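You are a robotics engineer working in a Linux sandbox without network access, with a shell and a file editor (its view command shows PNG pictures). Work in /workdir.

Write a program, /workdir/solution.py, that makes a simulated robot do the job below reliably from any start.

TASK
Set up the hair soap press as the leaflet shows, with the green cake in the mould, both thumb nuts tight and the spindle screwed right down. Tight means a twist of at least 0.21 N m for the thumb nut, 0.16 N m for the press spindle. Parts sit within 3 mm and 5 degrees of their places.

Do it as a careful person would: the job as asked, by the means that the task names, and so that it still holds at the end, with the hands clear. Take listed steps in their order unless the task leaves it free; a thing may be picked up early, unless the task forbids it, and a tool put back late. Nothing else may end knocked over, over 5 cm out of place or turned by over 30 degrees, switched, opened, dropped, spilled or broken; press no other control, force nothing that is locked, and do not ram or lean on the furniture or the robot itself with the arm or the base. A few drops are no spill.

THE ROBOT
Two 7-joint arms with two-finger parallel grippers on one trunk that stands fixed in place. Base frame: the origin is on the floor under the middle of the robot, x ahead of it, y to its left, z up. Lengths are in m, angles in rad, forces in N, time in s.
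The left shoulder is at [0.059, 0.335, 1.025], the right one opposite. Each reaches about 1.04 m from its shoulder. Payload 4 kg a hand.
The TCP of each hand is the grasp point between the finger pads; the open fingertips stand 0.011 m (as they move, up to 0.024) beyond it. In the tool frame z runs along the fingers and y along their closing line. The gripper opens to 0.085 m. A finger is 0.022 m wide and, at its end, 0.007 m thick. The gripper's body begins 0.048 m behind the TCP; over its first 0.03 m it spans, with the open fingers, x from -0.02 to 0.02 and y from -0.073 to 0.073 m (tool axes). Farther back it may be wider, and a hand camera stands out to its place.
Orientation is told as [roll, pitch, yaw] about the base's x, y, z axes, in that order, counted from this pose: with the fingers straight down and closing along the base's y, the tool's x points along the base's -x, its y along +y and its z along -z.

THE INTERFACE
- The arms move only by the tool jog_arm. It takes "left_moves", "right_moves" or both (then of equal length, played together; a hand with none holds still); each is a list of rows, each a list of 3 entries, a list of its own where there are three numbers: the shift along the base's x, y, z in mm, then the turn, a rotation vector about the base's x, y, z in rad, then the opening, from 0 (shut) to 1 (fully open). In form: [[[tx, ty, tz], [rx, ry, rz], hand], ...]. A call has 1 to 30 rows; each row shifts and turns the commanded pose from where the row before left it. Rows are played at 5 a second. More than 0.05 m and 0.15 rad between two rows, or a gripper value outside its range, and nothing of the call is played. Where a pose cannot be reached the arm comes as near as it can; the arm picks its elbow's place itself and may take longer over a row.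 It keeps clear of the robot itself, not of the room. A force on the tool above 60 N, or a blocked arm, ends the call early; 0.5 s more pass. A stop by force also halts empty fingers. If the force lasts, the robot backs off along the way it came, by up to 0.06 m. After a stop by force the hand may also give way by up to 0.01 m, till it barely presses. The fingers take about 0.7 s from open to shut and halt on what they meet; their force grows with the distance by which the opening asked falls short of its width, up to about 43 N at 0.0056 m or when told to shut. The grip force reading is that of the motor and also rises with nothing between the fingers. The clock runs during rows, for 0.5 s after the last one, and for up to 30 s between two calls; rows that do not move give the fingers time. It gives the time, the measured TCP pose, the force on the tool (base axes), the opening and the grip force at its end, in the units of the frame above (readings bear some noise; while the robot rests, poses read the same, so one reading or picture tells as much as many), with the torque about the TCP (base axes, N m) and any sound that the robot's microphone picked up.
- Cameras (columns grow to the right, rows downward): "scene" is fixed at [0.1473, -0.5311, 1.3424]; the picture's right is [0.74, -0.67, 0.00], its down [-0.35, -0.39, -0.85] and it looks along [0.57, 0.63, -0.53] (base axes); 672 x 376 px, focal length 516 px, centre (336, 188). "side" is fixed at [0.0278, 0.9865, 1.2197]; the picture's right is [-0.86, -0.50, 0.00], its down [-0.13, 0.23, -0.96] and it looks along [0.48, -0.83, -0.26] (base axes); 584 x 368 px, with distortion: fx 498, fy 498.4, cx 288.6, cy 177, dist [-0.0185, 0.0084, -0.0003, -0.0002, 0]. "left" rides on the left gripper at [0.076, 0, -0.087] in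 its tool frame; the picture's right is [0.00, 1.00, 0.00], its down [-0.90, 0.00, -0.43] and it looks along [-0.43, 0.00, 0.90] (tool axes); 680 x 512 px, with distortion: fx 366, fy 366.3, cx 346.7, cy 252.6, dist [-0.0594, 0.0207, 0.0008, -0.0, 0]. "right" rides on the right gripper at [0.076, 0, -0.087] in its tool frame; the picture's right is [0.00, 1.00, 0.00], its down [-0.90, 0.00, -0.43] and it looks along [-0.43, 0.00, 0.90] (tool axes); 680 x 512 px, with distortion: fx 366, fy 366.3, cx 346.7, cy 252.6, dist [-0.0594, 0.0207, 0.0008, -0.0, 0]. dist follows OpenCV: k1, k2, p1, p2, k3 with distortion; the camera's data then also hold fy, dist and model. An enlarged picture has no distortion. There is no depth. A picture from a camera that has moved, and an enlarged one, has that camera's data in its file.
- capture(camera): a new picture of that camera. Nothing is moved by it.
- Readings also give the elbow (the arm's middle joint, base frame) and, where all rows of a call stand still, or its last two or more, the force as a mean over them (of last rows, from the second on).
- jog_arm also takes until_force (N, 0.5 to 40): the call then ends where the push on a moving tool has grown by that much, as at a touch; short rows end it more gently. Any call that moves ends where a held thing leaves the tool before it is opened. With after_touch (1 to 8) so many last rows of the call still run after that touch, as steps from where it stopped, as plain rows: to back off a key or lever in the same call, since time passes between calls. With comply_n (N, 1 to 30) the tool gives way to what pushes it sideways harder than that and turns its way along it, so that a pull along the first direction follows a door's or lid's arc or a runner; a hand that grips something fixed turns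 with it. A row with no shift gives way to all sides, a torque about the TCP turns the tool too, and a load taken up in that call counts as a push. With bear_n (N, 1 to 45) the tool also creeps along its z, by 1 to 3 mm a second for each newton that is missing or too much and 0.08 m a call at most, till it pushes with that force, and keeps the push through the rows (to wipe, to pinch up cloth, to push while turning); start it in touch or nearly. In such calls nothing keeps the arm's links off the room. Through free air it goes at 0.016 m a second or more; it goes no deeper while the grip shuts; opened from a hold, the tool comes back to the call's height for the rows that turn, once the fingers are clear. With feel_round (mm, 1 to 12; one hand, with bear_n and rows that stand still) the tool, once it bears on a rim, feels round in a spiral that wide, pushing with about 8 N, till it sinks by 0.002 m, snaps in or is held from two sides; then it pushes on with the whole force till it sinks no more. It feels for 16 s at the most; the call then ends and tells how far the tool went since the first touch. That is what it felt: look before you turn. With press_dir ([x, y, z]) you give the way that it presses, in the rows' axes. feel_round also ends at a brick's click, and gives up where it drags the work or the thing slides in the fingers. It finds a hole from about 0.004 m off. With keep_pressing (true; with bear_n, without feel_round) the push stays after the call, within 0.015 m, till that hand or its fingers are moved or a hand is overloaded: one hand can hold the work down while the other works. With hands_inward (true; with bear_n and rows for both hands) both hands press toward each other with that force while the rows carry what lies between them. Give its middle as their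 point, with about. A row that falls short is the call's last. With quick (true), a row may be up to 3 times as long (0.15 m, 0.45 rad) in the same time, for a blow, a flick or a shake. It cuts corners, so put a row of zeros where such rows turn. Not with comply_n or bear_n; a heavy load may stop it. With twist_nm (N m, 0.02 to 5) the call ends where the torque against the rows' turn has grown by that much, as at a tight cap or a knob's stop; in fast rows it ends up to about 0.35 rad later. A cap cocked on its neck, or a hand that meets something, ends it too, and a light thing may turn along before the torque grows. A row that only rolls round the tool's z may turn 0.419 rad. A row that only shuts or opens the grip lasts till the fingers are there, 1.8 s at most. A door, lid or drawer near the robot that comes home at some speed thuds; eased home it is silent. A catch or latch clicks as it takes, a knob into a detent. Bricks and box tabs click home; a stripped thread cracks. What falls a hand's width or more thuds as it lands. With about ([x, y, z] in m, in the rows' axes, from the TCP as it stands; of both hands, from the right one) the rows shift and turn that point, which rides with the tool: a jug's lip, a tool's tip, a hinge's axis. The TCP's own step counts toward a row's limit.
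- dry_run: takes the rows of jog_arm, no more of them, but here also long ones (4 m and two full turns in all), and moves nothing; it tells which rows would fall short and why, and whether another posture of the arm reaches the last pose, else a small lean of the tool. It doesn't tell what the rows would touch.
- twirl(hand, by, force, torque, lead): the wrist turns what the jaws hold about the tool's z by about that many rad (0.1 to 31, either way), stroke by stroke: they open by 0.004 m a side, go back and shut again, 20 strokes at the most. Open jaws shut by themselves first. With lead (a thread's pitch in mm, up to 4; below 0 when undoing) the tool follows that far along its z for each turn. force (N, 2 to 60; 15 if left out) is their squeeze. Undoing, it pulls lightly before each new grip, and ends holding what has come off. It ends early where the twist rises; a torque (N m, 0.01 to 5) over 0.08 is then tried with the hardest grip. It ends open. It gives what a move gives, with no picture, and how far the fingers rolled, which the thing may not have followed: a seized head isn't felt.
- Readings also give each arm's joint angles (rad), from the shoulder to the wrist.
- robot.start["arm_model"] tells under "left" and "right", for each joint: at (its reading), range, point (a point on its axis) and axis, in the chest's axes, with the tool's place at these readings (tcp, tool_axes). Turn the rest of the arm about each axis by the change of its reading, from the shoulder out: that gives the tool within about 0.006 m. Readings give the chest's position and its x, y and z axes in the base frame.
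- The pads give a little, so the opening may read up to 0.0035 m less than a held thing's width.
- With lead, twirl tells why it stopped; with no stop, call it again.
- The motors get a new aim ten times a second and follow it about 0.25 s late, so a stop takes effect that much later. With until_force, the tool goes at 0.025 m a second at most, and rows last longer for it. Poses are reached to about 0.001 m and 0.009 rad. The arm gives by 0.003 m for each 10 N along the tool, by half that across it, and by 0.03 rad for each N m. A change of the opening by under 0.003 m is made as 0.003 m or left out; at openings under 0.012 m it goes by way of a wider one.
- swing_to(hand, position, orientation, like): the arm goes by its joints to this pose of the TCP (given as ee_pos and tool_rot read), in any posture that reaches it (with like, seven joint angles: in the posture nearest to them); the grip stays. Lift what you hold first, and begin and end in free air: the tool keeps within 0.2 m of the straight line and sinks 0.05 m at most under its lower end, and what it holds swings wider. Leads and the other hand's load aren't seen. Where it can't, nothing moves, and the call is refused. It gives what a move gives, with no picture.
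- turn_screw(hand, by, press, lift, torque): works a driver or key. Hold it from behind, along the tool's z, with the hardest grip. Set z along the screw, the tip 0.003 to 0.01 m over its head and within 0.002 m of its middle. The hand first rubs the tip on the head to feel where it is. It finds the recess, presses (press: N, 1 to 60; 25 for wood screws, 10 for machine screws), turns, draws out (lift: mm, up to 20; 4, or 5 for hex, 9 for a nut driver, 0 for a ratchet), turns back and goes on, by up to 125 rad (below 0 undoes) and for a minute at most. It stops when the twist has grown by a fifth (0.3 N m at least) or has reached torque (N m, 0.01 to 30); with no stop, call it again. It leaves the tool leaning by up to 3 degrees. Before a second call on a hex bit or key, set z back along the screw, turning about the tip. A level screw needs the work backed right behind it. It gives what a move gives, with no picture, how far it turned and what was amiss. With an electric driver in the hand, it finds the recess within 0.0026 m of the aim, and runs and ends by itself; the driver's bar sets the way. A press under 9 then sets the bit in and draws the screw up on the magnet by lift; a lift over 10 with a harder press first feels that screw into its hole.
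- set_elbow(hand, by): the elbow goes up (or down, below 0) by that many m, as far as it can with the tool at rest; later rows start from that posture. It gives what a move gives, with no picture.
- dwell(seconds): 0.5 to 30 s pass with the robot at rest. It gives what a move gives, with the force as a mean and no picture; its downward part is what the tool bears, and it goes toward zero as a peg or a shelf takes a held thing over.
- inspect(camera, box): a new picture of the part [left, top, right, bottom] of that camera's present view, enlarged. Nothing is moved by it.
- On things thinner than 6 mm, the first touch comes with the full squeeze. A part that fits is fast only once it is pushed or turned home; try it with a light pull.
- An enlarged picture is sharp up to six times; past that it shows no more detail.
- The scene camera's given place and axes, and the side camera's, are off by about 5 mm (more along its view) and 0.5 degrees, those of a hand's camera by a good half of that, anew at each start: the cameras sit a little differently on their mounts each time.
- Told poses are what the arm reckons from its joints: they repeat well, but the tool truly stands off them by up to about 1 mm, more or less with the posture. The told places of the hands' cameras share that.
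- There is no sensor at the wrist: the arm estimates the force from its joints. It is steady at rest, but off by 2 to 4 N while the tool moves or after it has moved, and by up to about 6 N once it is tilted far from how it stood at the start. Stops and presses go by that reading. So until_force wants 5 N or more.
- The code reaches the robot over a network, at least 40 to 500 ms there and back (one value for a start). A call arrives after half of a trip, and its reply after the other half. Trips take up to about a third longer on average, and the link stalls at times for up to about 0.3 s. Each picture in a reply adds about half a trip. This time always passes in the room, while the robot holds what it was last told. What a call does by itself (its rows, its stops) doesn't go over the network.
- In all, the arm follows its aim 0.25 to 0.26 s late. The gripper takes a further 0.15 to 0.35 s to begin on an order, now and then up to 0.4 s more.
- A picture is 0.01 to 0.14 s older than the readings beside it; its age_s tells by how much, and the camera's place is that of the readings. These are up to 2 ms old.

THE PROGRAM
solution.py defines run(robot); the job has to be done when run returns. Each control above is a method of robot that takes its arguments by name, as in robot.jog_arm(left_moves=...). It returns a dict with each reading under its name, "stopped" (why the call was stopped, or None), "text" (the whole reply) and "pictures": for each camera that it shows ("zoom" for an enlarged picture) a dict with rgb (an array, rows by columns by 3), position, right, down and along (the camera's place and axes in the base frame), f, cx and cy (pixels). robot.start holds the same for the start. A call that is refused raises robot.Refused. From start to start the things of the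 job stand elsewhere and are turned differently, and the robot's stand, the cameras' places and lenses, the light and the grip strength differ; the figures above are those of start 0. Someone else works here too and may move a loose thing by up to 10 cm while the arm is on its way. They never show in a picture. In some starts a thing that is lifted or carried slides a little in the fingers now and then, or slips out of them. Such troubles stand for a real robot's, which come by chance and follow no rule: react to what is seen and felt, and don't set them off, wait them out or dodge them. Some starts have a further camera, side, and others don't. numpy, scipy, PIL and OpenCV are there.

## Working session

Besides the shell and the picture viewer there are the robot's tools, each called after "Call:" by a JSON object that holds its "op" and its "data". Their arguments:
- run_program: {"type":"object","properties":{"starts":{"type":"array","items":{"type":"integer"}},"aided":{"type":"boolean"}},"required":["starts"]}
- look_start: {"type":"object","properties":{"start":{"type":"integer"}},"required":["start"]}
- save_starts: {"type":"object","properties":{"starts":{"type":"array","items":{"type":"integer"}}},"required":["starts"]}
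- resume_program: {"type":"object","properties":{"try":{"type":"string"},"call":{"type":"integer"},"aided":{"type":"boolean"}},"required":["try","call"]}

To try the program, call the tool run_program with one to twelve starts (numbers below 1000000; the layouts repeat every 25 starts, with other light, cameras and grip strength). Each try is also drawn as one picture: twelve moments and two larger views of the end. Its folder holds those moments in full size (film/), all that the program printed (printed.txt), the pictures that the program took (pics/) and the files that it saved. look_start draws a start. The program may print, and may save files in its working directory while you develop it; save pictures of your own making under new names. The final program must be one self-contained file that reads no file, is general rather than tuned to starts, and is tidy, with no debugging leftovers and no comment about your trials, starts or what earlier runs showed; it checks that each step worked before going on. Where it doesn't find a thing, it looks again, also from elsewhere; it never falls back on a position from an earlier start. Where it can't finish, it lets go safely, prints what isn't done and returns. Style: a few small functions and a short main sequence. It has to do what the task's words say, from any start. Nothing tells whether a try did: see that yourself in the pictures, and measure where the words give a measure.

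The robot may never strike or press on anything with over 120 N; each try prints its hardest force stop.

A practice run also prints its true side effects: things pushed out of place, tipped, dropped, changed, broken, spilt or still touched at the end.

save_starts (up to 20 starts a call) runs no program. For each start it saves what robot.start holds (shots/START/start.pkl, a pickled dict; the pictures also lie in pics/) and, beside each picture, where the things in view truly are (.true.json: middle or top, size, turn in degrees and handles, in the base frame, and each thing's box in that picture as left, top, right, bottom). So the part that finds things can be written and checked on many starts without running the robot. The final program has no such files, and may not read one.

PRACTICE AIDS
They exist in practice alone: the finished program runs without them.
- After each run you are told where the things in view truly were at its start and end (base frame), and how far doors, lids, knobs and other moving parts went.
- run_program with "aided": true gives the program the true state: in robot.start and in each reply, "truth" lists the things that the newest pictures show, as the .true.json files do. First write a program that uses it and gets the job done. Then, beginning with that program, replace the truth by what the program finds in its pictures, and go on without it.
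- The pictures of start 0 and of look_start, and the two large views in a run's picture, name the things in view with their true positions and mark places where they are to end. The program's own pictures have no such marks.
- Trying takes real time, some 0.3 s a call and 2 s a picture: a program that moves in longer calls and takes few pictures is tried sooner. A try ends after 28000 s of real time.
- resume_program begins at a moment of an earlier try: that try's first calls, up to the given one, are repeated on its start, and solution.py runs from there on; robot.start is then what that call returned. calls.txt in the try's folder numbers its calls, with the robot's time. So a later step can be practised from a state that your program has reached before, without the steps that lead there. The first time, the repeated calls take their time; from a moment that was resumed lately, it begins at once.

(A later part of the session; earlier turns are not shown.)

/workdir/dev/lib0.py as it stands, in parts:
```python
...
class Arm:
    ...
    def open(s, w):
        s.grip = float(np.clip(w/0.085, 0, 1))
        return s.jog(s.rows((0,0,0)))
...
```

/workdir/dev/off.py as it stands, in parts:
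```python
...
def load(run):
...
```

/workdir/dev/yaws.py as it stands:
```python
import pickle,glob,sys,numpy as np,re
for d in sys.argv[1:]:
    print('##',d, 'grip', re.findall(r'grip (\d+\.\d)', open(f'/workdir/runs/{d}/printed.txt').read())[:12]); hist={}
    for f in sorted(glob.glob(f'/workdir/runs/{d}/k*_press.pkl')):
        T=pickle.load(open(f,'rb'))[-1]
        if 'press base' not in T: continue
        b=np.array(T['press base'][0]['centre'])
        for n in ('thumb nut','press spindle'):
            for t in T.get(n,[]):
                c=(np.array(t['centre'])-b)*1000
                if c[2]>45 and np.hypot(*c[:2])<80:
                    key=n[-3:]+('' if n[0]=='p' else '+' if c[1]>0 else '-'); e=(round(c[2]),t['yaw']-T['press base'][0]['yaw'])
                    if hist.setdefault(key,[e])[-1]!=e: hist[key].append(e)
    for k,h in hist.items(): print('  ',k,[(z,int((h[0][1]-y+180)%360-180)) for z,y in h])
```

```bash
cd /workdir; cat src/a_head.py src/b_shapes.py; ls runs/040_start4 | head -50; ls runs/040_start4 | wc -l; python3 dev/yaws.py 040_start4
```

```text
"""Sets up the hair soap press: die, ring, cake, piston, bridge, two thumb nuts and the spindle.

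Every part is found and measured by fitting a model of its edges to the hand cameras' pictures.
Lengths are in m and angles in rad. A part's own frame has its origin in the middle of its underside.
"""
from collections import Counter, namedtuple
from contextlib import suppress
from functools import lru_cache
from itertools import combinations, product

import cv2
import numpy as np
from numpy.linalg import norm
from scipy.spatial.transform import Rotation

MM, DEG = 0.001, np.pi / 180
UP = np.array([0.0, 0.0, 1.0])
TABLE_TOP, TABLE_EDGE = 0.745, 0.495


class Trouble(Exception):
    """A step did not work."""


# ---------------------------------------------------------------- poses

class Pose:
    """A rigid motion; `a @ b` chains two of them, or moves the points b."""

    def __init__(self, p=(0, 0, 0), R=np.eye(3)):
        self.p, self.R = np.array(p, float), np.array(R, float)

    def __matmul__(self, other):
        if isinstance(other, Pose):
            return Pose(self @ other.p, self.R @ other.R)
        return np.asarray(other) @ self.R.T + self.p

    def __add__(self, shift):
        return Pose(self.p + shift, self.R)

    @property
    def inv(self):
        R = np.linalg.inv(self.R)
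        return Pose(-R @ self.p, R)

    @property
    def axis(self):
        return self.R[:, 2]

    @property
    def yaw(self):
        return np.arctan2(self.R[1, 0], self.R[0, 0])

    @property
    def tilt(self):
        return np.arccos(np.clip(self.R[2, 2], -1, 1))


def turn(x=0.0, y=0.0, z=0.0):
    return Rotation.from_rotvec([x, y, z]).as_matrix()


def rotation_between(a, b):
    return Rotation.from_matrix(b @ a.T).as_rotvec()


def level(angle):
    return np.array([np.cos(angle), np.sin(angle), 0.0])


def wrap(angle):
    return (angle + np.pi) % (2 * np.pi) - np.pi


def hand_axes(heading, lean):
    """Tool axes with the camera on the side of `heading` and the fingers leaning that way."""
    return turn(z=heading) @ turn(y=-lean) @ np.diag([1.0, -1.0, -1.0])


def grid(*axes):
    return np.stack(np.meshgrid(*axes, indexing="ij"), -1).reshape(-1, len(axes))


# ---------------------------------------------------------------- the things (sizes in mm)

def circle(r, z, x=0.0, lobes=0.0, count=None):
    a = np.linspace(0, 2 * np.pi, (count or int(np.clip(4 * r, 20, 60))) + 1)
    r = r + lobes * np.cos(6 * a)
    return np.c_[x + r * np.cos(a), r * np.sin(a), z + 0 * a]


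def line(a, b, step=5.0):
    return np.linspace(a, b, int(norm(np.subtract(b, a)) / step) + 2)


def rectangle(length, width, z, corner):
    x, y = length / 2, width / 2
    return [edge for s in (1, -1) for edge in (line([corner - x, s * y, z], [x - corner, s * y, z]),
                                               line([s * x, corner - y, z], [s * x, y - corner, z]))]


def anyhow(r, g, b, usual):
    return g >= 0


def red(r, g, b, usual):
    return (r > 1.6 * g) & (r > 1.7 * b)


def lime(r, g, b, usual):
    return (g > 0.95 * r) & (g > 1.3 * b) & (r > 1.15 * b)


def green(r, g, b, usual):
    return (g > 1.08 * r) & (g > 1.04 * b)


def white(r, g, b, usual):
    return (np.minimum(r, b) > 0.72 * np.maximum(r, b)) & (g > np.minimum(1.1 * usual, 225))


def black(r, g, b, usual):
    return (g < 0.33 * usual) | (g < 0.6 * usual) & (g < 1.2 * np.maximum(r, b)) & (r < 1.25 * b)


def yellow(r, g, b, usual):
    return (g > 1.5 * b) & (g > 0.7 * r)


def wooden(r, g, b, usual):
    return (r > 1.12 * b) & (r >= g)


def pink(r, g, b, usual):
    return (r > 1.04 * g) & (b > 0.94 * g)


class Shape:
    """A thing's sharp edges, its upright barrels (x, radius, foot, top, lobes) and a block (length, width, top).

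    For the first search it has a round mark (radius, height), a test of its colour and its likely turns.
    """

    def __init__(self, name, edges, barrels=(), block=None, mark=None, tint=anyhow, turns=(np.eye(3),), middle=None,
                 bore=-np.inf, sure=0.42, spots=None):
        self.name, self.tint, self.turns, self.bore, self.sure = name, tint, turns, bore * MM, sure
        self.points = np.vstack([(e[1:] + e[:-1]) / 2 for e in edges]) * MM
        self.tangents = np.vstack([np.diff(e, axis=0) for e in edges])
        self.tangents /= norm(self.tangents, axis=1, keepdims=True)
        self.barrels = [np.r_[barrel, 0][:5] * MM for barrel in barrels]
        self.block = block and np.array(block) * MM
        self.mark = mark and np.array(mark) * MM
        self.height = self.points[:, 2].max()
        self.middle = UP * (middle * MM if middle else self.height / 2)
        self.radius = norm(self.points - self.middle, axis=1).max()
        self.breadth = self.points[:, 1].max()
        self.spots = self.middle + circle(0.55 * self.breadth, 0, count=6)[1:] if spots is None else spots * MM

    def posed(self, middle, R):
        return Pose(middle - R @ self.middle, R)

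    def hides(self, points, eye):
        """Which points (own frame) the barrels hide from the eye."""
        ray, hidden, skin = eye - points, np.zeros(len(points), bool), 0.4 * MM
        for x, r, foot, top, lobes in self.barrels:
            ends = (np.array([[foot + skin], [top - skin]]) - points[:, 2]) / (ray[:, 2] + 1e-12)
            enter, leave = np.maximum(ends.min(0), 0), ends.max(0)
            offset = points[:, :2] - [x, 0]
            nearest = np.clip(-(offset * ray[:, :2]).sum(1) / (ray[:, :2] ** 2 + 1e-12).sum(1), enter, leave)
            u, v = (offset + nearest[:, None] * ray[:, :2]).T
            hidden |= (leave > enter) & (np.hypot(u, v) < r + lobes * np.cos(6 * np.arctan2(v, u)) - skin)
        exits = points + ray * (self.height - points[:, 2:]) / (ray[:, 2:] + 1e-12)
        return hidden & (np.maximum(norm(points[:, :2], axis=1) - skin, norm(exits[:, :2], axis=1) + skin) > self.bore)

    def outline(self, eye):
        """The points and tangents of the edges and flanks that show from the eye (own frame)."""
        points, tangents = [self.points], [self.tangents]
        for x, r, foot, top, lobes in self.barrels:
            if np.hypot(eye[0] - x, eye[1]) > max(1.2 * r, 0.2 * abs(eye[2])):
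                rim, z = circle(r, 0, x, lobes, 120), np.arange(foot + 1.5 * MM, top - MM, 2 * MM)
                bearing = np.angle(((rim - eye) @ (1, 1j, 0)) / (x - eye @ (1, 1j, 0)))
                for flank in rim[[bearing.argmin(), bearing.argmax()]]:
                    points.append(flank + z[:, None] * UP)
                    tangents.append(np.tile(UP, (len(z), 1)))
        points, tangents = np.vstack(points), np.vstack(tangents)
        shown = ~self.hides(points, eye)
        return points[shown], tangents[shown]


class Thing:
    """A shape at a pose."""

    def __init__(self, shape, pose):
        self.shape, self.pose = shape, pose

    @property
    def middle(self):
        return self.pose @ self.shape.middle

    @property
    def points(self):
        return self.pose @ self.shape.points

    def gaps(self, points):
        """How far each point is outside the thing."""
        points, block = self.pose.inv @ points, self.shape.block
        gaps = [np.c_[np.hypot(points[:, 0] - x, points[:, 1]) - r - lobes, abs(points[:, 2] - (foot + top) / 2)
                      - (top - foot) / 2] for x, r, foot, top, lobes in self.shape.barrels]
        if block is not None:
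            gaps.append(abs(points - UP * block / 2) - block / 2)
        gaps = np.min([norm(np.maximum(gap, 0), axis=1) + np.minimum(gap.max(1), 0) for gap in gaps], axis=0)
        return np.maximum(gaps, self.shape.bore - np.hypot(points[:, 0], points[:, 1]))

    def hides(self, points, eye):
        rays = (eye - points) / norm(eye - points, axis=1, keepdims=True)
        way = points[:, None] + np.arange(0.001, 0.13, 0.005)[:, None] * rays[:, None]
        return (self.gaps(way.reshape(-1, 3)).reshape(len(points), -1) < -0.3 * MM).any(1)


def nearby(things, part, distance=0.2):
    return [thing for thing in things if thing.gaps(part.middle[None])[0] < distance]


def yaws(count, span=np.pi):
    return [turn(z=a) for a in np.arange(count) * span / count]


def tipped(tilt, count):
    return [R @ turn(y=tilt) for R in yaws(count, 2 * np.pi)]


def box(name, length, width, top, corner=1, holes=(), **more):
    edges = rectangle(length, width, top, corner) + [circle(r, top, x) for x, r in holes]
    spots = grid((-0.4, 0.4), (-0.25, 0.25), [1]) * (length, width, top)
    return Shape(name, edges, block=(length, width, top), spots=spots, **{"turns": yaws(45), **more})


def spindle(knob_edges, lobes):
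    return Shape("press spindle", knob_edges + [circle(11, 18), circle(11, 23), circle(3.7, 0.6)],
                 [(0, 3.7, 0.6, 3), (0, 5.6, 3, 18), (0, 11, 18, 23), (0, 6, 23, 38), (0, 20, 40, 52, lobes)],
                 mark=(19, 25), tint=black, turns=[np.eye(3)] + tipped(66 * DEG, 24) + tipped(90 * DEG, 24),
                 middle=46, sure=0.22, spots=np.vstack([circle(16, z, count=8)[1:] for z in (41, 51)]))


POST = 70
ASKEW = [np.eye(3)] + tipped(15 * DEG, 8) + tipped(27 * DEG, 8)
LEANING = [R @ turn(z=-Pose(R=R).yaw) for R in ASKEW + tipped(7 * DEG, 8)]
BASE = Shape("press base",
             rectangle(182.9, 109.2, 13.8, 12) + [circle(30.9, 12.6)]
             + [circle(r, z, x) for x in (POST, -POST) for r, z in ((8, 84.6), (3, 107.6))],
             [(x, *post) for x in (POST, -POST) for post in ((8, 14, 84.6), (3.9, 84.6, 107))],
             block=(184, 110, 14), mark=(30.5, 13), tint=green, turns=yaws(45), middle=13,
             spots=circle(44, 13, count=6)[1:])
DIE = Shape("flower die", [circle(29.5, 1), circle(29.5, 7.8), circle(24.5, 16.5), circle(23.3, 17.8)],
            [(0, 29.5, 0, 7.8), (0, 24.5, 8, 16.5)], mark=(29.5, 8), tint=white, turns=ASKEW)
RING = Shape("mould ring", [circle(29, 0.5), circle(29.05, 43.9), circle(26.2, 43.9)],
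             [(0, 29, 0, 43.5)], mark=(28, 44), turns=ASKEW, bore=25)
CAKE = Shape("soap cake", [circle(22.3, 1.2), circle(22, 20)],
             [(0, 22.35, 1, 20)], mark=(22.5, 20), tint=lime, turns=ASKEW)
PISTON = Shape("press piston", [circle(24.4, 0.7), circle(24.4, 15.4), circle(10.6, 30.8)],
               [(0, 24.45, 0, 15.4), (0, 10.8, 16, 30.8)], mark=(24.5, 15), tint=red, turns=ASKEW)
BRIDGE = box("press bridge", 172, 32, 14, 7, ((0, 6.6), (POST, 4.9), (-POST, 4.9)), mark=(6.6, 14))
NUT = Shape("thumb nut", [circle(13.55, 14), circle(4.35, 14), circle(13.7, 2), circle(4.35, 0, count=40)],
            [(0, 13.7, 1, 13.8)], mark=(14, 13), turns=ASKEW[:9], bore=4.35)
SPINDLE = spindle([circle(r, z, 0, 0.08 * r, 36) for r, z in ((18.05, 38), (20, 40), (20, 52), (18.05, 54))], 1.6)
PLAIN_SPINDLE = spindle([circle(19.5, z, count=48) for z in (38.5, 53.5)], 0)
BOARD = box("work board", 530, 500, 9, turns=[turn(z=a * DEG) for a in range(-8, 9)])
TABLE = box("table", 900, 2000, 30)
LEAFLET = box("leaflet", 120, 420, 290)
STAND = box("parts stand", 70, 70, 25, 6, [(0, 6.5)], tint=wooden, turns=yaws(24, 90 * DEG))
CARTON = box("hair oil carton", 72, 24, 22, tint=yellow)
BAR = box("shampoo bar", 56, 40, 20, tint=pink)
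PADS = Shape("finger pads", [line(*np.multiply(ends, (1, s, 1)), 1.2) for s in (1, -1) for ends in (
    ((10.6, 44.62, -23), (10.6, 44.62, 5)), ((10.6, 49.68, -23), (10.6, 49.68, 5)),
    ((10.6, 45.3, -25.4), (10.6, 49, -25.4)), ((10.6, 45.3, 9.01), (10.6, 49, 9.01)),
    ((-5, 42.55, 11.36), (5, 42.55, 11.36)), ((-10.6, 42.55, -12), (-10.6, 42.55, 5)))])


calls.txt
film
film.png
k000_survey.pkl
k001_measure.pkl
k002_press.pkl
k004_again.pkl
k005_load.pkl
k008_near.pkl
k009_press.pkl
k011_measure.pkl
k013_again.pkl
k014_press.pkl
k016_measure.pkl
k018_again.pkl
k019_load.pkl
k022_near.pkl
k023_press.pkl
k025_measure.pkl
k027_again.pkl
k028_press.pkl
k030_survey.pkl
k031_measure.pkl
k032_press.pkl
k034_again.pkl
k035_load.pkl
k038_near.pkl
k039_press.pkl
k041_measure.pkl
k043_again.pkl
k044_load.pkl
k047_near.pkl
k048_press.pkl
k050_measure.pkl
k052_again.pkl
k053_load.pkl
k056_near.pkl
k057_press.pkl
k059_measure.pkl
k060_measure.pkl
k062_again.pkl
k063_load.pkl
k066_near.pkl
k067_press.pkl
k069_press.pkl
k070_press.pkl
k072_measure.pkl
k073_measure.pkl
k075_again.pkl
k076_press.pkl
126
## 040_start4 grip ['42.8', '42.8', '42.5', '42.7', '42.5', '43.1', '42.7', '42.4', '42.6', '43.1']
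   nut+ [(59, 0), (52, 12)]
   nut- [(52, 0), (52, -8), (52, -9), (52, -26)]
```

```bash
cd /workdir; cat src/e_plan.py src/f_bench.py
```

```text
# ---------------------------------------------------------------- choosing a grip

PLAY, STANDOFF = 0.012, 0.035


class Grip:
    """A way to hold a part, such that a point on the pads (across, back from the tip) is at (x, z) of the part."""

    def __init__(self, width, lean, pad, at, roll=0, dislike=0.0):
        self.width, self.dislike = width * MM, dislike + lean / 50 + abs(roll) / 360
        R = hand_axes(0, lean * DEG)
        self.pose = Pose(np.array([at[0], 0, at[1]]) * MM - R @ (pad[0] * MM, 0, fingertip(self.width) - pad[1] * MM),
                         R @ turn(z=roll * DEG))


def flank_grips(width, lowest, x=0, margin=11):
    """Grips on an upright flank at x, with the fingers' lower corner at the height `lowest`."""
    return [Grip(width, lean, (-11, 0), (x + margin * (lean / 45 - 1), lowest), dislike=abs(x) / 12)
            for lean in (0, 12, 24, 36, 48)]


GRIPS = {
    DIE: flank_grips(49, 8.3, margin=4),
    RING: flank_grips(58, 22),
    CAKE: flank_grips(45, 8),
    PISTON: flank_grips(22, 18),
    BRIDGE: [grip for x in (0, -18, 18, -36, 36) for grip in flank_grips(32, 2.5, x)],
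    NUT: flank_grips(28, 2.5),
    SPINDLE: flank_grips(42, 38)  # a lying one is taken by the knob's flank, by the collar or by the knob's faces
    + [Grip(42, lean, (0, depth), (0, 46), roll, 8 / depth - 0.6)
       for depth, lean, roll in product((12, 7, 3), range(30, 91, 10), (0, 180))]
    + [Grip(22, lean, (0, 5), (0, 23), roll, 1.7) for lean, roll in product((75, 90), (0, 180))]
    + [Grip(16, 90, (0, 3), (-14, 46), roll, 2.2) for roll in (90, -90)],
}


def awkwardness(arm, tool, width, things, ceiling):
    """How hard it is to bring the hand to this pose and away again; infinite where it cannot be done."""
    spare = min(arm.spare_reach(tool), arm.spare_reach(arm.raised(tool, ceiling)))
    twist = abs(arm.unfold(tool)[5])
    if spare < 0 or twist > 150 * DEG:
        return np.inf
    shut, wide = tool @ hand_points(width), tool @ hand_points(width + PLAY)
    if any(thing.gaps(shut).min() < 0.3 * MM for thing in things):
        return np.inf
    swept = np.vstack([wide + UP * 0.004 - tool.axis * back for back in (0, STANDOFF / 2, STANDOFF)])
    room = min(thing.gaps(swept).min() for thing in things)
    return 3 * max(0, 1 - room / 0.006) + max(0, 1 - spare / 0.03) + (twist / 2.2) ** 2 if room > MM else np.inf


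def easiest(bench, arm, part, hold, width, lifted=None):
    """The (awkwardness, tool pose) of the best way round to hold the part so (tool pose in the part's frame)."""
    things, ceiling = nearby(bench.obstacles(lifted or part), part), bench.ceiling + part.shape.height / 2
    tools = [part.pose @ Pose(R=spin) @ hold for spin in yaws(2 if part.shape is BRIDGE else 36, 2 * np.pi)]
    return min(((awkwardness(arm, tool, width, things, ceiling), tool) for tool in tools), key=lambda way: way[0])


def plan_carry(bench, arms, part, seated):
    """The arm, the grip and the tool pose with which the part is best taken so as to be seated."""
    ways = []
    for arm, grip in product(arms, GRIPS[part.shape]):
        taking, tool = easiest(bench, arm, part, grip.pose, grip.width)
        if taking < np.inf:
            seating = easiest(bench, arm, seated, grip.pose, grip.width, lifted=part)[0]
            ways.append((taking + seating + grip.dislike + 0.6 * bench.failures[arm, grip], arm, grip, tool))
    cost, *way = min(ways + [(np.inf,)], key=lambda way: way[0])
    if cost == np.inf:
        raise Trouble(f"no grip reaches both the {part.shape.name} and its place")
    note(f"plan {part.shape.name} cost {cost:.2f} {way[0].side} grip {GRIPS[part.shape].index(way[1])} lean {(np.pi-way[1].pose.tilt)/DEG:.0f}", way[0].unfold(way[2])[3:] / DEG)  # dev
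    return way


def plan_strokes(bench, part, home):
    """The arm, the grip and the widest run of headings (from, to) for turning the part down to its home."""
    things, ways = nearby(bench.obstacles(part), part), []
    for arm, grip in product(bench.arms, GRIPS[part.shape][:5]):
        headings = arm.bearing(home.p) + np.arange(-70, 71, 10) * DEG
        tools = [Pose(home.p, turn(z=heading)) @ grip.pose for heading in headings]
        easy = [awkwardness(arm, tool, grip.width, things, bench.ceiling) < 2 for tool in tools]
        dislike = 2 * grip.dislike + 0.6 * bench.failures[arm, grip]
        ways += [(headings[b] - headings[a] - dislike, arm, grip, (headings[b], headings[a]))
                 for a, b in combinations(range(len(easy)), 2) if b - a >= 5 and all(easy[a:b + 1])]
    if not ways:
        raise Trouble(f"there is no room to turn the {part.shape.name}")
    note("strokes", best(ways)[1].side, "lean %.0f" % (180 - best(ways)[2].pose.tilt / DEG), np.array(best(ways)[3]) / DEG)  # dev
    return best(ways)[1:]


# ---------------------------------------------------------------- the bench

LOOSE = (BRIDGE, DIE, PISTON, CAKE, RING, NUT, NUT, STAND, SPINDLE, BAR, CARTON)
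LOOKOUTS = (((0.45, 0.2, 45), (0.60, 0.17, 25.5)), ((0.48, 0.33, 38), (0.57, 0.14, 30)))


def block_out(views, thing):
    for view in views:
        view.screens = []
        view.block_out(*(thing.points + 2.5 * MM * corner for corner in grid(*[(-1, 1)] * 3)))


class Bench:
    """The robot's arms, and what is known of the furniture, the loose things and the press with its seated parts."""

    def __init__(self, robot):
        self.arms, self.troubles = [Arm(robot, side) for side in ("left", "right")], (Trouble, robot.Refused)
        self.furniture, self.loose, self.press, self.surveys = [], [], [], 0
        self.gauge = None  # the arm whose camera measured the press last
        self.way, self.failures = None, Counter()  # the (arm, grip) in use, and how often each has failed

    @property
    def ceiling(self):
        """A height that clears all that stands on the board."""
        return max((thing.points[:, 2].max() for thing in self.loose + self.press), default=0.9) + 0.018

    def obstacles(self, part):
        return [thing for thing in self.furniture + self.loose + self.press if thing is not part]

    def neighbours(self, part):
        return nearby([thing for thing in self.loose if thing is not part], part, 0.05)

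    def lying(self, shape):
        return [thing for thing in self.loose if thing.shape is shape]

    def nearer(self, thing):
        return self.arms[int(thing.middle[1] < 0)]

    def park(self, arm):
        pose = Pose((0.52, arm.sign * 0.5, 1.03), hand_axes(arm.sign * 20 * DEG, 0))
        if norm(arm.tool.p - pose.p) > 0.02:
            arm.swing(pose, self.ceiling)

    def lookout(self, arm, x, y, lean):
        R = hand_axes(0, lean * DEG)
        return Pose((x, arm.sign * y, 1.13) - R @ CAMERA.p, R)

    def overview(self, arm, x, y, lean):
        arm.swing(self.lookout(arm, x, y, lean), self.ceiling)
        view = arm.view((10, 8, 670, 504))
        view.block_out_hand(arm.tool, arm.width)
        view.block_out(grid((0.3, TABLE_EDGE + 0.005), (-0.8, 0.8), [TABLE_TOP]))
        return view

    def find(self, views, shape):
        """The best fit (score, pose) of the shape on the board or beside it."""
        step = 5 * MM if shape.mark is None else 3 * MM
        places = grid(np.arange(TABLE_EDGE + 0.01, 0.88, step), np.arange(-0.48, 0.48, step), [TABLE_TOP + 0.0045])
        places[:, 1] += self.furniture[0].pose.p[1]
        for thing in self.loose + self.press:
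            if thing.shape in (BASE, STAND) and thing.shape is not shape:
                places[thing.gaps(places + UP * 0.008) < 0] += UP * thing.shape.block[2]
        rise, depth = (0.024, 0.008) if shape is SPINDLE else (shape.middle[2], 0.004)
        return best(search(views, shape, place + UP * rise, (0.012, 0.012, depth))
                    for place in likely_places(views, shape, places, 3))

    def survey(self):
        """Looks over the bench with both hands, each time from elsewhere, and finds all things anew."""
        views = [self.overview(arm, *lookout) for lookout in LOOKOUTS[self.surveys % 2] for arm in self.arms]
        self.surveys, self.loose = self.surveys + 1, []
        keep("survey", views)  # dev
        if not self.furniture:
            board = locate(views, BOARD, np.array([0.78, 0, 0.75]), BOARD.turns, (0.06, 0.25, 0), 8 * MM)[1]
            board.p[2] = TABLE_TOP
            self.furniture = [Thing(BOARD, board), Thing(TABLE, Pose((0.94, 0, TABLE_TOP - TABLE.height))),
                              Thing(LEAFLET, board @ Pose((0.065, 0, 0), turn(y=15 * DEG)) @ Pose((0.06, 0, 0)))]
        for view in views:
            view.block_out(self.furniture[2].pose @ grid([-0.06], (-0.22, 0.22), (-0.02, 0.29)))
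        score, pose = best([self.find(views, BASE)] + [settle(views, BASE, base.pose) for base in self.press[:1]])
        log("survey", Thing(BASE, pose), score)  # dev
        self.press, self.gauge = self.press or [Thing(BASE, pose)], None
        self.move_press(pose @ Pose(R=turn(z=np.pi * (pose.R[:, 0] @ self.press[0].pose.R[:, 0] < 0))))
        missing = list(LOOSE)
        for part in self.press[1:]:
            missing.remove(part.shape)
            block_out(views, part)
        for shape in missing:
            score, pose = self.find(views, shape)
            log("survey", Thing(shape, pose), score)  # dev
            if score > 0.7 * shape.sure:
                self.loose.append(Thing(shape, pose))
                if shape is not STAND:
                    block_out(views, self.loose[-1])

    def close_views(self, arm, point, radius):
        """Pictures of the point from two sides, which change with each survey."""
        self.park(self.arms[arm is self.arms[0]])
        lean, views = np.interp(norm((point - arm.shoulder)[:2]), (0.5, 0.8, 1.0), (0, 28, 50)), []
        for aside, more in ((12, 24), (-8, 0)) if self.surveys % 2 else ((-20, 24), (15, 5)):
            heading = arm.bearing(point) + arm.sign * aside * DEG
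            tool = aimed(point, max(0.25, 2.6 * radius), heading, (lean + more) * DEG)
            arm.travel(arm.raised(tool, self.ceiling), self.ceiling)
            views.append(arm.look(point, radius))
        return views

    def measure(self, arm, part):
        """Looks closely at a loose part, and corrects its pose and those of its neighbours."""
        views = self.close_views(arm, part.middle, part.shape.radius / 2 + 0.06)
        keep("measure", views)  # dev
        for thing in [part] + self.neighbours(part):
            score, pose = search(views, thing.shape, thing.middle, (0.02, 0.02, 0.012), thing.pose.R)
            log("measure" if thing is part else "  neighbour", Thing(thing.shape, pose), score)  # dev
            if score > thing.shape.sure:
                thing.pose = pose
            elif thing is part:
                show(views[1], part)  # dev
                raise Trouble(f"the {part.shape.name} is not where it was")

    def move_press(self, pose):
        shift = pose @ self.press[0].pose.inv
        for part in self.press:
            part.pose = shift @ part.pose

    def measure_press(self, arm, *expected):
        """Looks closely at the press, which may also bear the expected parts, and corrects its pose."""
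        base = self.press[0]
        views = self.close_views(arm, base.pose @ (0, 0, 0.05), 0.105)
        keep("press", views)  # dev
        for view in views:
            view.screens = self.press[1:] + list(expected)
        score, pose = locate(views, BASE, base.middle, [base.pose.R], (0.012, 0.012, 0), 2 * MM)
        log("base", Thing(BASE, pose), score, base)  # dev
        if score < 0.25:
            show(views[1], base)  # dev
            raise Trouble("the press is not where it was")
        self.move_press(pose)
        self.gauge = arm
        return views
```

```bash
cd /workdir; ls runs/040_start4 | tail -78 | tr '\n' ' '; ls runs/040_start4/film; sed -n '440,475p' runs/040_start4/calls.txt | cut -c1-330; cat dev/hooks.py
```

```text
k075_again.pkl k076_press.pkl k078_survey.pkl k079_measure.pkl k080_press.pkl k082_survey.pkl k083_measure.pkl k084_press.pkl k086_survey.pkl k087_measure.pkl k088_measure.pkl k089_press.pkl k091_again.pkl k092_load.pkl k094_load.pkl k097_near.pkl k098_press.pkl k100_press.pkl k101_survey.pkl k102_press.pkl k103_survey.pkl k104_press.pkl k105_survey.pkl k106_press.pkl k107_survey.pkl k108_press.pkl k109_survey.pkl pics printed.txt solution.py state1.pkl state2.pkl state3.pkl state4.pkl state5.pkl state6.pkl state7.pkl state7t.pkl state8.pkl state8t.pkl v003_die.jpg v006_die.jpg v007_base.jpg v010_die.jpg v012_die.jpg v015_die.jpg v017_ring.jpg v020_ring.jpg v021_die.jpg v024_ring.jpg v026_cake.jpg v029_cake.jpg v033_cake.jpg v036_cake.jpg v037_ring.jpg v040_cake.jpg v042_piston.jpg v045_piston.jpg v046_ring.jpg v049_piston.jpg v051_bridge.jpg v054_bridge.jpg v055_base.jpg v058_bridge.jpg v061_nut.jpg v064_nut.jpg v065_base.jpg v068_nut.jpg v071_nut.jpg v074_nut.jpg v077_nut.jpg v081_nut.jpg v085_nut.jpg v090_nut.jpg v093_nut.jpg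 v095_nut.jpg v096_base.jpg v099_nut.jpg 00_0s.png
01_68s.png
02_114s.png
03_162s.png
04_234s.png
05_355s.png
06_441s.png
07_620s.png
08_860s.png
09_1088s.png
10_1270s.png
11_1480s.png
440 1088.2 s inspect
441 1088.8 s inspect
442 1091.0 s jog_arm
443 1092.7 s jog_arm
444 1094.4 s jog_arm
445 1095.7 s jog_arm
446 1097.6 s jog_arm
447 1099.7 s jog_arm
448 1099.9 s inspect
449 1102.7 s jog_arm
450 1102.9 s inspect
451 1108.0 s jog_arm
452 1108.2 s inspect
453 1111.1 s jog_arm
454 1111.3 s inspect
455 1115.8 s jog_arm
456 1118.5 s jog_arm
457 1119.6 s jog_arm
458 1121.6 s jog_arm
459 1122.7 s jog_arm
460 1124.2 s jog_arm
461 1126.1 s jog_arm
462 1127.9 s jog_arm
463 1133.9 s swing_to
464 1134.1 s inspect
465 1135.3 s jog_arm
466 1139.4 s swing_to
467 1139.6 s inspect
468 1140.8 s jog_arm
469 1145.2 s swing_to
470 1145.4 s inspect
471 1146.6 s jog_arm
472 1150.0 s swing_to
473 1150.2 s inspect
474 1173.2 s jog_arm
475 1176.5 s swing_to


# ---------------------------------------------------------------- dev hooks
import pickle, time
np.set_printoptions(precision=2, suppress=True, linewidth=200)
DEV = dict(truth={}, n=0, last=None, leaf=1.0)
def note(*a):
    print(*a)
def truth_near(shape, c):
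    T = DEV["truth"].get(shape.name, [])
    return min(T, key=lambda t: norm(c - t["centre"])) if T else None
def log(tag, thing, score=0, rel=None):
    s = ""
    c = thing.pose @ (UP * thing.shape.height / 2)
    t = truth_near(thing.shape, c)
    if t:
        s = " err %s tilt %d" % (np.round((c - t["centre"]) / MM, 1), t["tilt"])
    if rel is not None:
        s += " rel %s yaw %.2f" % (np.round((rel.pose.inv @ thing.pose.p) / MM, 1), (rel.pose.inv @ thing.pose).yaw / DEG)
    print(tag, thing.shape.name, "%.2f" % score, np.round(c / MM).astype(int), "tilt %.1f" % (thing.pose.tilt / DEG) + s)
def load_log(tag, arm, score, seen):
    held = arm.load
    c = arm.tool @ held.pose @ (UP * held.shape.height / 2)
    t = truth_near(held.shape, c)
    s = " TRUE %s tilt %d vs %.1f" % (arm.tool.R.T @ (t["centre"] - c) / MM, t["tilt"], (arm.tool @ held.pose).tilt / DEG) if t else ""
    print("load", tag, "%.2f" % score, "shift", (seen.middle - held.middle) / MM, "tilt", np.cross(held.pose.axis, seen.pose.axis) / DEG, "width", arm.width, s)
def true_height(arm, part):
    return ""
def truths():
    b = np.array(DEV['truth']['press base'][0]['centre'])
    print('TRUE', {n.split()[-1]: [np.round((np.array(t['centre']) - b) / MM, 1).tolist() + [t['tilt']] for t in T] for n, T in DEV['truth'].items() if norm((np.array(T[0]['centre']) - b)[:2]) < 0.08})
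def work(bench, robot, first, mounted=False):
    for step in STEPS[first:]:
        if not mounted:
            checkpoint(bench, robot); mount(bench, step)
        mounted = False
        if step.pitch:
            checkpoint(bench, robot, "t"); tighten(bench, step)
    for arm in bench.arms: bench.park(arm)
    checkpoint(bench, robot)
def watch(arm, poses):
    b = DEV.get("bench")
    if b and b.furniture:
        pts = np.vstack([hand_points(0.04), arm.load.points]) if arm.load else hand_points(0.04)
        g = min(b.furniture[2].gaps(p @ pts).min() for p in poses[::2])
        if g < 0.015: print("   !! leaflet gap %.0f" % (g / MM))
def show(view, *things):
    im = np.clip(view.rgb * (0.6 + 0.4 * view.free[..., None]), 0, 255).astype(np.uint8)
    for t in things:
        for a in view.outline(t.shape, t.pose)[1]:
            cv2.circle(im, tuple(int(k) for k in np.clip(np.round(a * 16), -1e6, 1e6)), 18, (255, 0, 255), -1, cv2.LINE_AA, 4)
    cv2.imwrite("v%03d_%s.jpg" % (DEV["n"], things[0].shape.name.split()[-1]), im[..., ::-1]); DEV["n"] += 1
class Spy:
    def __init__(self, robot):
        self._r = robot; self.start = robot.start; self.Refused = robot.Refused; self.calls = 0; self._note(robot.start); self.t0 = time.time()
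    def _note(self, r):
        if "left_force" in r: DEV["last"] = r
        new = {}
        for t in r.get("truth", []):
            if "centre" in t: new.setdefault(t["name"], []).append(t)
        DEV["truth"].update(new)
    def __getattr__(self, name):
        f = getattr(self._r, name)
        def call(**k):
            try:
                r = f(**k)
            except self.Refused as e:
                print("   [REFUSED %s]" % name, str(e)[:300]); raise
            self.calls += 1; self._note(r)
            if r.get("stopped") and "as much as was asked" not in str(r["stopped"]): print("   [stop %d]" % self.calls, str(r["stopped"])[:250])
            for line in r["text"].split("\n"):
                if any(w in line.lower() for w in ("sound", "heard", "short", "click", "thud", "crack")) and name != "dry_run": print("   [%d %s]" % (self.calls, name), line[:250])
            for s in ("left", "right"):
                if name in ("jog_arm", "swing_to") and (s + "_moves" in k or k.get("hand") == s):
                    j = np.array(r[s + "_joint angles"]); lim = np.array([3.054, 2.199, 3.054, 2.53, 3.054, 2.042, 3.054])
                    if (abs(j) > lim - 0.15).any() or abs(r[s + "_elbow"][1]) < 0.05 or r[s + "_elbow"][2] < 1.0 or (name == "swing_to" and DEV.get("joints")):
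                        print("   [%d joints %s]" % (self.calls, s), j, "elbow", r[s + "_elbow"])
            return r
        return call
def checkpoint(bench, robot, tag=''):
    print("=== checkpoint", str(len(bench.press)) + tag, "calls", robot.calls, "time", DEV["last"]["time"], "real %.0f cpu %.0f" % (time.time() - robot.t0, time.process_time()))
    if "press base" in DEV["truth"] and len(bench.press) in (5, 9): truths()
    enc = lambda ts: [(t.shape.name, t.pose.p, t.pose.R) for t in ts]
    pickle.dump(dict(f=enc(bench.furniture), l=enc(bench.loose), p=enc(bench.press), arms=[(a.shoulder, a.camera.p, a.camera.R, a.opening) for a in bench.arms]), open("state%d%s.pkl" % (len(bench.press), tag), "wb"))
def resumed(robot, path):
    st = pickle.load(open(path, "rb"))
    if "arm_model" not in robot.start:
        robot.start["arm_model"] = {s: {"point": [0, a[0] - robot.start["chest position"]]} for s, a in zip(("left", "right"), st["arms"])}
    robot = Spy(robot)
    bench = Bench(robot); DEV["bench"] = bench
    S = {s.name: s for s in globals().values() if isinstance(s, Shape)}
    dec = lambda ts: [Thing(S[n], Pose(p, R)) for n, p, R in ts]
    bench.furniture, bench.loose, bench.press = dec(st["f"]), dec(st["l"]), dec(st["p"])
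    bench.surveys = 1
    for a, s in zip(bench.arms, st["arms"]): a.camera = Pose(s[1], s[2]); a.opening = s[3]
    return bench, robot
def keep(tag, views):
    pickle.dump([dict(rgb=cv2.imencode(".png", np.clip(v.rgb, 0, 255).round().astype(np.uint8))[1], free=cv2.imencode(".png", v.free)[1], p=v.camera.p, R=v.camera.R, f=v.f, centre=v.centre) for v in views] + [dict(DEV["truth"])], open("k%03d_%s.pkl" % (DEV["n"], tag), "wb")); DEV["n"] += 1
```

View /workdir/runs/040_start4/film.png

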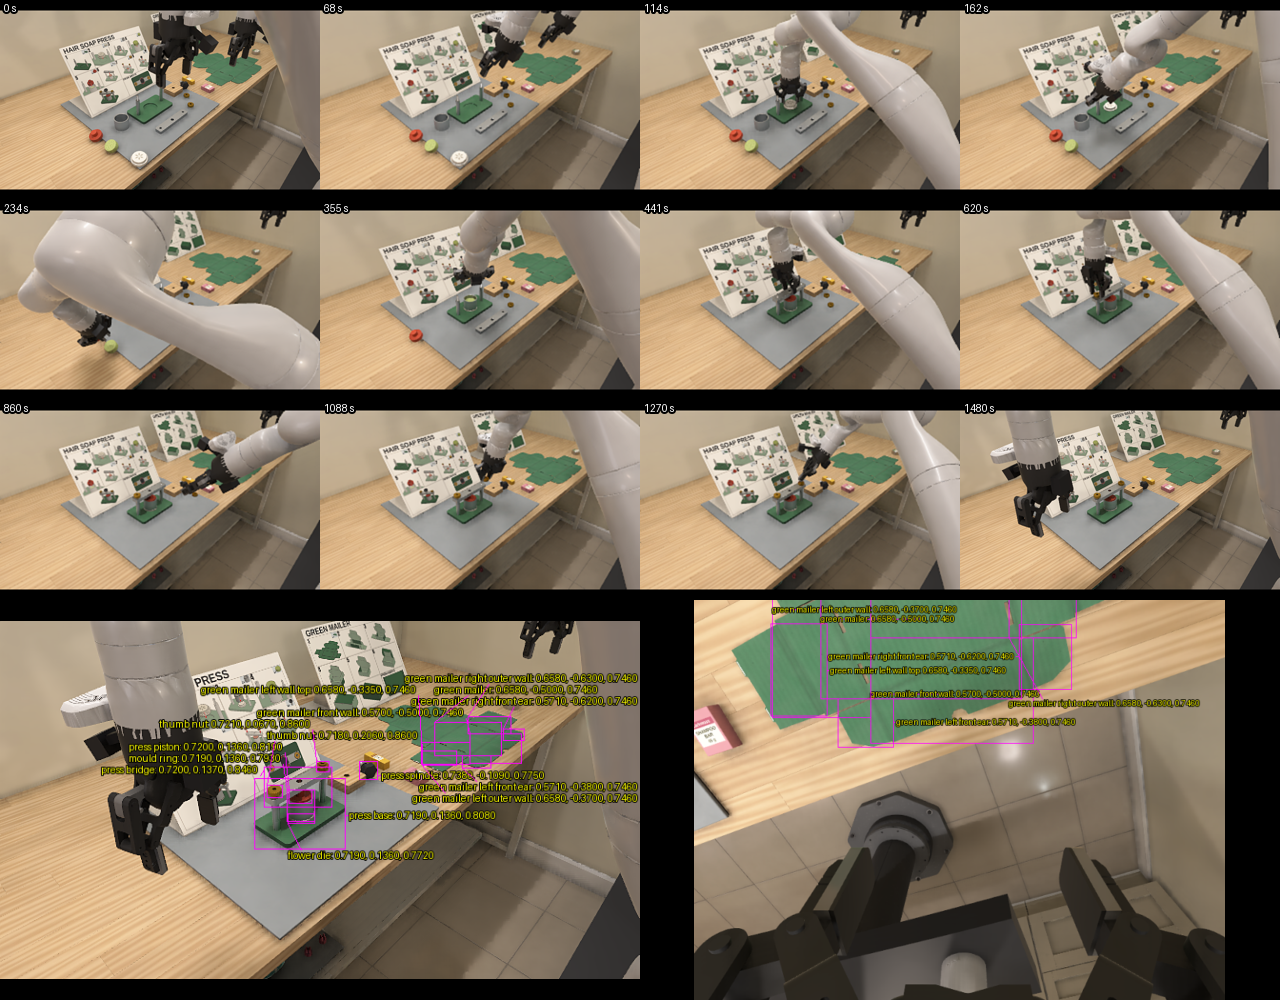

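```bash
cd /workdir; cat dev/off.py; cat src/c_vision.py; python3 - <<'E'
import pickle,cv2,numpy as np
R='runs/040_start4/'
ims=[]
for k in ['k072_measure','k087_measure','k075_again','k091_again','k063_load','k094_load','k067_press','k098_press']:
    d=pickle.load(open(R+k+'.pkl','rb'))
    for v in d[:-1][-1:]:
        im=cv2.imdecode(v['rgb'],1)[...,::-1]
        print(k,im.shape)
        im=cv2.resize(im,(640,480)); ims.append(im)
cv2.imwrite('/tmp/m.jpg',np.vstack([np.hstack(ims[i:i+2]) for i in range(0,8,2)]))
E
```

```text
import pickle,time,glob,sys
exec(''.join(l for f in sorted(glob.glob('/workdir/src/[a-g]_*.py')) for l in open(f) if not l.rstrip().endswith('# dev')))
np.set_printoptions(precision=2, suppress=True, linewidth=170)
def kept(path):
    *vs,truth=pickle.load(open(path,'rb')); out=[]
    for d in vs:
        v=View.__new__(View); v.camera=Pose(d['p'],d['R']); v.f,v.centre=d['f'],d['centre']
        v.rgb=cv2.imdecode(d['rgb'],1).astype(np.float32); v.free=cv2.imdecode(d['free'],0); v.usual=np.median(v.rgb[...,1]); v.fields={}; v.screens=[]
        out.append(v)
    return out,truth
def draw(v,shape,pose,im=None):
    if im is None: im=np.clip(v.rgb*(0.6+0.4*v.free[...,None]),0,255).astype(np.uint8)
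    for a in v.outline(shape,pose)[1]: cv2.circle(im,tuple(int(k) for k in np.clip(np.round(a*16),-1e6,1e6)),18,(255,0,255),-1,cv2.LINE_AA,4)
    return im
def save(im,path): cv2.imwrite(path,im[...,::-1])
def load(run):
    d=pickle.load(open(f'/workdir/runs/{run}/data.pkl','rb'))
    for e in d['data']:
        p=e['pic']; p['rgb']=cv2.imdecode(p['rgb'],1)
        if 'dist' in p:
            K=np.array([[p['f'],0,p['cx']-.5],[0,p['fy'],p['cy']-.5],[0,0,1]]); K2=K.copy(); K2[1,1]=p['f']
            p['rgb']=cv2.undistort(p['rgb'],K,np.array(p['dist']),None,K2)
    d['mount']={}; d['cal']={}
    for side in ('left','right'):
        E=[e for e in d['data'] if e['tag']=='finger' and e['side']==side]
        d['mount'][side]=finger_mount(E) if E else Pose()
    return d
def finger_mount(E):
    V=[View(e['pic'],Pose()) for e in E]; tool=Pose(E[0]['p'],E[0]['R']); cam=V[0].camera
    sc,seen=best(locate(V,PADS,tool@PADS.middle+cam.axis*dz,[tool.R],(6*MM,)*3,1.5*MM) for dz in (-.007,0,.007))
    return cam.inv@tool@seen.inv@cam
def view(d,e):
    v=View(e['pic'],d['mount'][e['side']]); v.block_out_hand(Pose(e['p'],e['R']),e['w']); return v


# ---------------------------------------------------------------- seeing

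# How firmly a fit holds to its first guess in x, y, z and in the turns about them.
FREE = np.array([0.02, 0.02, 0.02, 1e-4, 1e-4, 1e-5])
STEADY = np.array([0.02, 0.02, 0.02, 1e3, 1e3, 1e-5])
SLIDING = np.array([0.02, 0.02, 1e5, 1e3, 1e3, 1e-5])


def fingertip(opening):
    """How far the fingertips stand beyond the TCP."""
    return np.sqrt(0.0571 ** 2 - (opening / 2 - 0.0055) ** 2) - 0.0325


class View:
    """An enlarged picture from a hand camera, with the camera's pose."""

    def __init__(self, picture, camera):
        self.camera, self.f, self.centre = camera, picture["f"], np.array([picture["cx"], picture["cy"]]) - 0.5
        self.rgb = cv2.GaussianBlur(picture["rgb"].astype(np.float32), (0, 0), 1.0)
        self.free = np.pad(np.ones(np.subtract(self.rgb.shape[:2], 6), np.uint8), 3)
        self.usual, self.fields, self.screens = np.median(self.rgb[..., 1]), {}, []

    def project(self, points):
        local = self.camera.inv @ points
        depth = np.maximum(local[..., 2], 0.005)
        return self.centre + self.f * local[..., :2] / depth[..., None], depth

    def block_out(self, *corners):
        """Marks what a convex body hides."""
        pixels = np.clip(self.project(np.vstack(corners))[0], -2e4, 2e4).astype(np.int32)
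        cv2.fillConvexPoly(self.free, cv2.convexHull(pixels), 0)
        self.fields = {}

    def block_out_hand(self, tool, opening):
        inner, tip = opening / 2 - 0.4 * MM, fingertip(opening) + 0.5 * MM
        for s in (1, -1):
            self.block_out(tool @ grid((-0.0115, 0.0115), (s * inner, s * (inner + 0.009)), (tip - 0.04, tip)))
            self.block_out(tool @ grid((-0.014, 0.014), (s * inner, s * (inner + 0.016)), [tip - 0.038]),
                           tool @ grid((-0.02, 0.02), (s * 0.01, s * 0.075), [-0.062]))
        self.block_out(tool @ grid((-0.02, 0.02), (-0.07, 0.07), (-0.08, -0.055)))

    @staticmethod
    def sample(image, pixels):
        flat = pixels.reshape(-1, pixels.shape[-2], 2).astype(np.float32)
        return cv2.remap(image, flat, None, cv2.INTER_LINEAR).reshape(pixels.shape[:-1] + image.shape[2:])

    def field(self, blur):
        """The direction of the picture's edges as a double angle, weak where there are none."""
        blur = round(np.clip(blur, 0.8, 14) ** 0.5 * 3) ** 2 / 9
        if blur not in self.fields:
            gx, gy = (cv2.Sobel(self.rgb, -1, *d) / 8 for d in ((1, 0), (0, 1)))
            tensor = np.stack([(gx * gx - gy * gy).sum(2), (2 * gx * gy).sum(2), (gx * gx + gy * gy).sum(2)], -1)
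            tensor = cv2.GaussianBlur(tensor / np.sqrt(tensor[..., 2:] + 4), (0, 0), blur)
            self.fields[blur] = tensor[..., :2] / (tensor[..., 2:] + 4 / blur ** 0.5) * self.free[..., None]
        return self.fields[blur]

    def outline(self, shape, pose):
        """The shape's visible edge points, their pixels and depths, and the edges' normals in the picture."""
        points, tangents = shape.outline(pose.inv @ self.camera.p)
        for screen in self.screens:
            shown = ~screen.hides(pose @ points, self.camera.p) | (screen.shape is shape)
            if shown.any():
                points, tangents = points[shown], tangents[shown]
        pixels, depth = self.project(pose @ points)
        along = self.project(pose @ (points + 1e-4 * tangents))[0] - pixels
        return pose @ points, pixels, depth, along[:, ::-1] * (-1, 1) / (norm(along, axis=1, keepdims=True) + 1e-12)

    def agreement(self, shape, pose, shifts, slack):
        """For each shift of the pose: the summed agreement with the picture's edges, and the points seen."""
        points, _, depth, normal = self.outline(shape, pose)
        pixels = self.project(points + shifts[:, None])[0]
        double = np.c_[normal[:, 0] ** 2 - normal[:, 1] ** 2, 2 * normal[:, 0] * normal[:, 1]].astype(np.float32)
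        found = self.sample(self.field(slack * self.f / depth.mean()), pixels)
        return np.einsum("spk,pk->s", found, double), self.sample(self.free, pixels).sum(1)

    def colouring(self, shape, pose, shifts):
        """For each shift of the pose: how many of the shape's spots have its colour, and how many are seen."""
        pixels = self.project(pose @ shape.spots + shifts[:, None])[0]
        free, colours = self.sample(self.free, pixels), self.sample(self.rgb, pixels).transpose(2, 0, 1)
        return (free * shape.tint(*colours, self.usual)).sum(1), free.sum(1)

    def misses(self, shape, pose, reach):
        """The outline's points, the normals of the planes of sight through the edges near them, and their misses."""
        points, pixels, depth, normal = self.outline(shape, pose)
        span = np.clip(reach * self.f / depth.mean(), 2.5, 40)
        steps = np.arange(-span - 1, span + 1.1, 0.5)
        across = pixels[:, None] + steps[:, None] * normal[:, None]
        profile = sum(self.sample(self.rgb, across + a * normal[:, None, ::-1] * (-1, 1)) for a in (-2, 0, 2)) / 3
        slope = norm(profile[:, 2:] - profile[:, :-2], axis=2) * self.sample(self.free, across)[:, 1:-1]
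        before, at, after, steps = slope[:, :-2], slope[:, 1:-1], slope[:, 2:], steps[2:-2]
        merit = ((at > before) & (at >= after) & (at > 2.5)) * np.sqrt(at) * np.exp(-(steps / span) ** 2)
        best = np.arange(len(points)), merit.argmax(1)
        offset = steps[best[1]] + 0.25 * (before - after)[best] / np.minimum((before - 2 * at + after)[best], -1e-6)
        planes = np.c_[normal, -((normal * (pixels - self.centre)).sum(1) + offset) / self.f] @ self.camera.R.T
        good = (merit[best] > 0) & (self.sample(self.free, pixels) > 0)
        return points[good], planes[good], ((points - self.camera.p) * planes).sum(1)[good]


def share(tallies, least):
    """The hits for each point seen, from the views' tallies of both; less where no view sees the least number."""
    hits, seen = np.swapaxes(tallies, 0, 1)
    return hits.sum(0) / np.maximum(seen.sum(0), 1) * np.minimum(seen.max(0) / least, 1)


def agreement(views, shape, pose, shifts=np.zeros((1, 3)), slack=0.0, least=0.4):
    """From 0 to 1: how well the shape's edges lie on those in the pictures, for each shift of the pose."""
    return share([view.agreement(shape, pose, shifts, slack) for view in views], least * len(shape.points))


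def robust_step(jacobian, misses, scale, stiffness, moved=0.0):
    """The step that cancels most misses, against a spring that pulls back to where the fit began."""
    step = np.zeros(len(stiffness))
    for _ in range(4):
        weighted = jacobian.T / (1 + ((misses + jacobian @ step) / scale) ** 2)
        step = -np.linalg.solve(weighted @ jacobian + np.diag(stiffness), weighted @ misses + stiffness * moved)
    return step


def refine(views, shape, pose, reach=3 * MM, stiffness=FREE):
    """Draws the shape's edges onto those in the pictures."""
    moved = np.zeros(6)
    for reach in np.geomspace(reach, 0.4 * MM, 9):
        points, planes, misses = map(np.concatenate, zip(*(view.misses(shape, pose, reach) for view in views)))
        middle = pose @ shape.middle
        step = robust_step(np.c_[planes, np.cross(points - middle, planes)], misses, 0.3 * reach, stiffness, moved)
        pose, moved = shape.posed(middle + step[:3], turn(*step[3:]) @ pose.R), moved + step
    return pose


def tinted(views, shape, pose, shifts=np.zeros((1, 3))):
    """From 0 to 1: how much of what the views show of the shape has its colour, for each shift of the pose."""
    return share([view.colouring(shape, pose, shifts) for view in views], 0.5 * len(shape.spots))


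def likeness(views, shape, pose, shifts=np.zeros((1, 3)), slack=0.0):
    """The agreement of the edges, lessened where the colour is wrong, and none below the table's top."""
    above = (pose @ shape.points)[:, 2].min() + shifts[:, 2] > TABLE_TOP - 0.008
    colour = 1.0 if shape.tint is anyhow else 0.4 + 0.6 * tinted(views, shape, pose, shifts)
    return above * colour * agreement(views, shape, pose, shifts, slack)


def settle(views, shape, pose, reach=3 * MM):
    """The refined fit (score, pose); a thing is taken to stand upright unless it fits clearly better askew."""
    fits = []
    if shape is not BASE:
        pose, reach = refine(views, shape, pose, reach), MM
        fits.append((0.92 * likeness(views, shape, pose)[0], pose))
    if pose.tilt < 12 * DEG:
        pose = refine(views, shape, shape.posed(pose @ shape.middle, turn(z=pose.yaw)), reach, STEADY)
        fits.append((likeness(views, shape, pose)[0], pose))
    return best(fits)


def best(fits):
    return max(fits, key=lambda fit: fit[0])


def lattice(spread, step):
    return grid(*(np.arange(-round(s / step), round(s / step) + 1) * step for s in spread))


def locate(views, shape, middle, turns, spread, step, tries=6):
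    """The best fit (score, pose) of the shape with its middle within `spread` (x, y, z) of a point."""
    shifts, guesses = lattice(spread, step), []
    for R in turns:
        scores = likeness(views, shape, shape.posed(middle, R), shifts, 0.45 * step)
        guesses.append((scores.max(), shape.posed(middle + shifts[scores.argmax()], R)))
    guesses.sort(key=lambda guess: -guess[0])
    return best(settle(views, shape, pose, step) for _, pose in guesses[:tries])


def search(views, shape, middle, spread, *turns):
    """The best fit (score, pose) of the shape near a point, in one of these turns or any likely one."""
    if shape is not SPINDLE:
        return locate(views, shape, middle, [*turns, *shape.turns], spread, 4 * MM)
    pose = search(views, PLAIN_SPINDLE, middle, spread, *turns)[1]
    spins = [pose.R @ spin for spin in yaws(6, 60 * DEG)]
    return locate(views, shape, pose @ shape.middle, spins, (0.004,) * 3, 2 * MM)


def slide(view, thing):
    """The best fit (score, pose) of a thing whose height and tilt are known, and its place within a few mm."""
    shifts = lattice((0.004, 0.004, 0), 0.5 * MM)
    scores = agreement([view], thing.shape, thing.pose, shifts, 0.3 * MM)
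    pose = refine([view], thing.shape, thing.pose + shifts[scores.argmax()], MM, SLIDING)
    return agreement([view], thing.shape, pose, least=0.08)[0], pose


def likely_places(views, shape, places, count):
    """The places (on the bench) over which the shape's mark, or else its outline, and its colour show best."""
    def merit(some):
        first, shifts = some[0], some - some[0]
        if shape.mark is None:
            return np.max([likeness(views, shape, Pose(first, R), shifts, 2 * MM) for R in shape.turns[::3]], 0)
        mark, centre = Shape("mark", [circle(shape.mark[0] / MM, 0)]), first + UP * (shape.mark[1] + 0.003)
        return (agreement(views, mark, Pose(centre), shifts, 2 * MM)
                + tinted(views, shape, Pose(centre - shape.middle), shifts))

    merits, found = np.concatenate([merit(some) for some in np.array_split(places, len(places) // 3000 + 1)]), []
    for _ in range(count):
        found.append(places[merits.argmax()])
        merits[norm(places - found[-1], axis=1) < 0.022] = -1
    return found
k072_measure (513, 680, 3)
k087_measure (513, 680, 3)
k075_again (513, 680, 3)
k091_again (513, 680, 3)
k063_load (513, 680, 3)
k094_load (513, 680, 3)
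k067_press (513, 680, 3)
k098_press (513, 680, 3)
```

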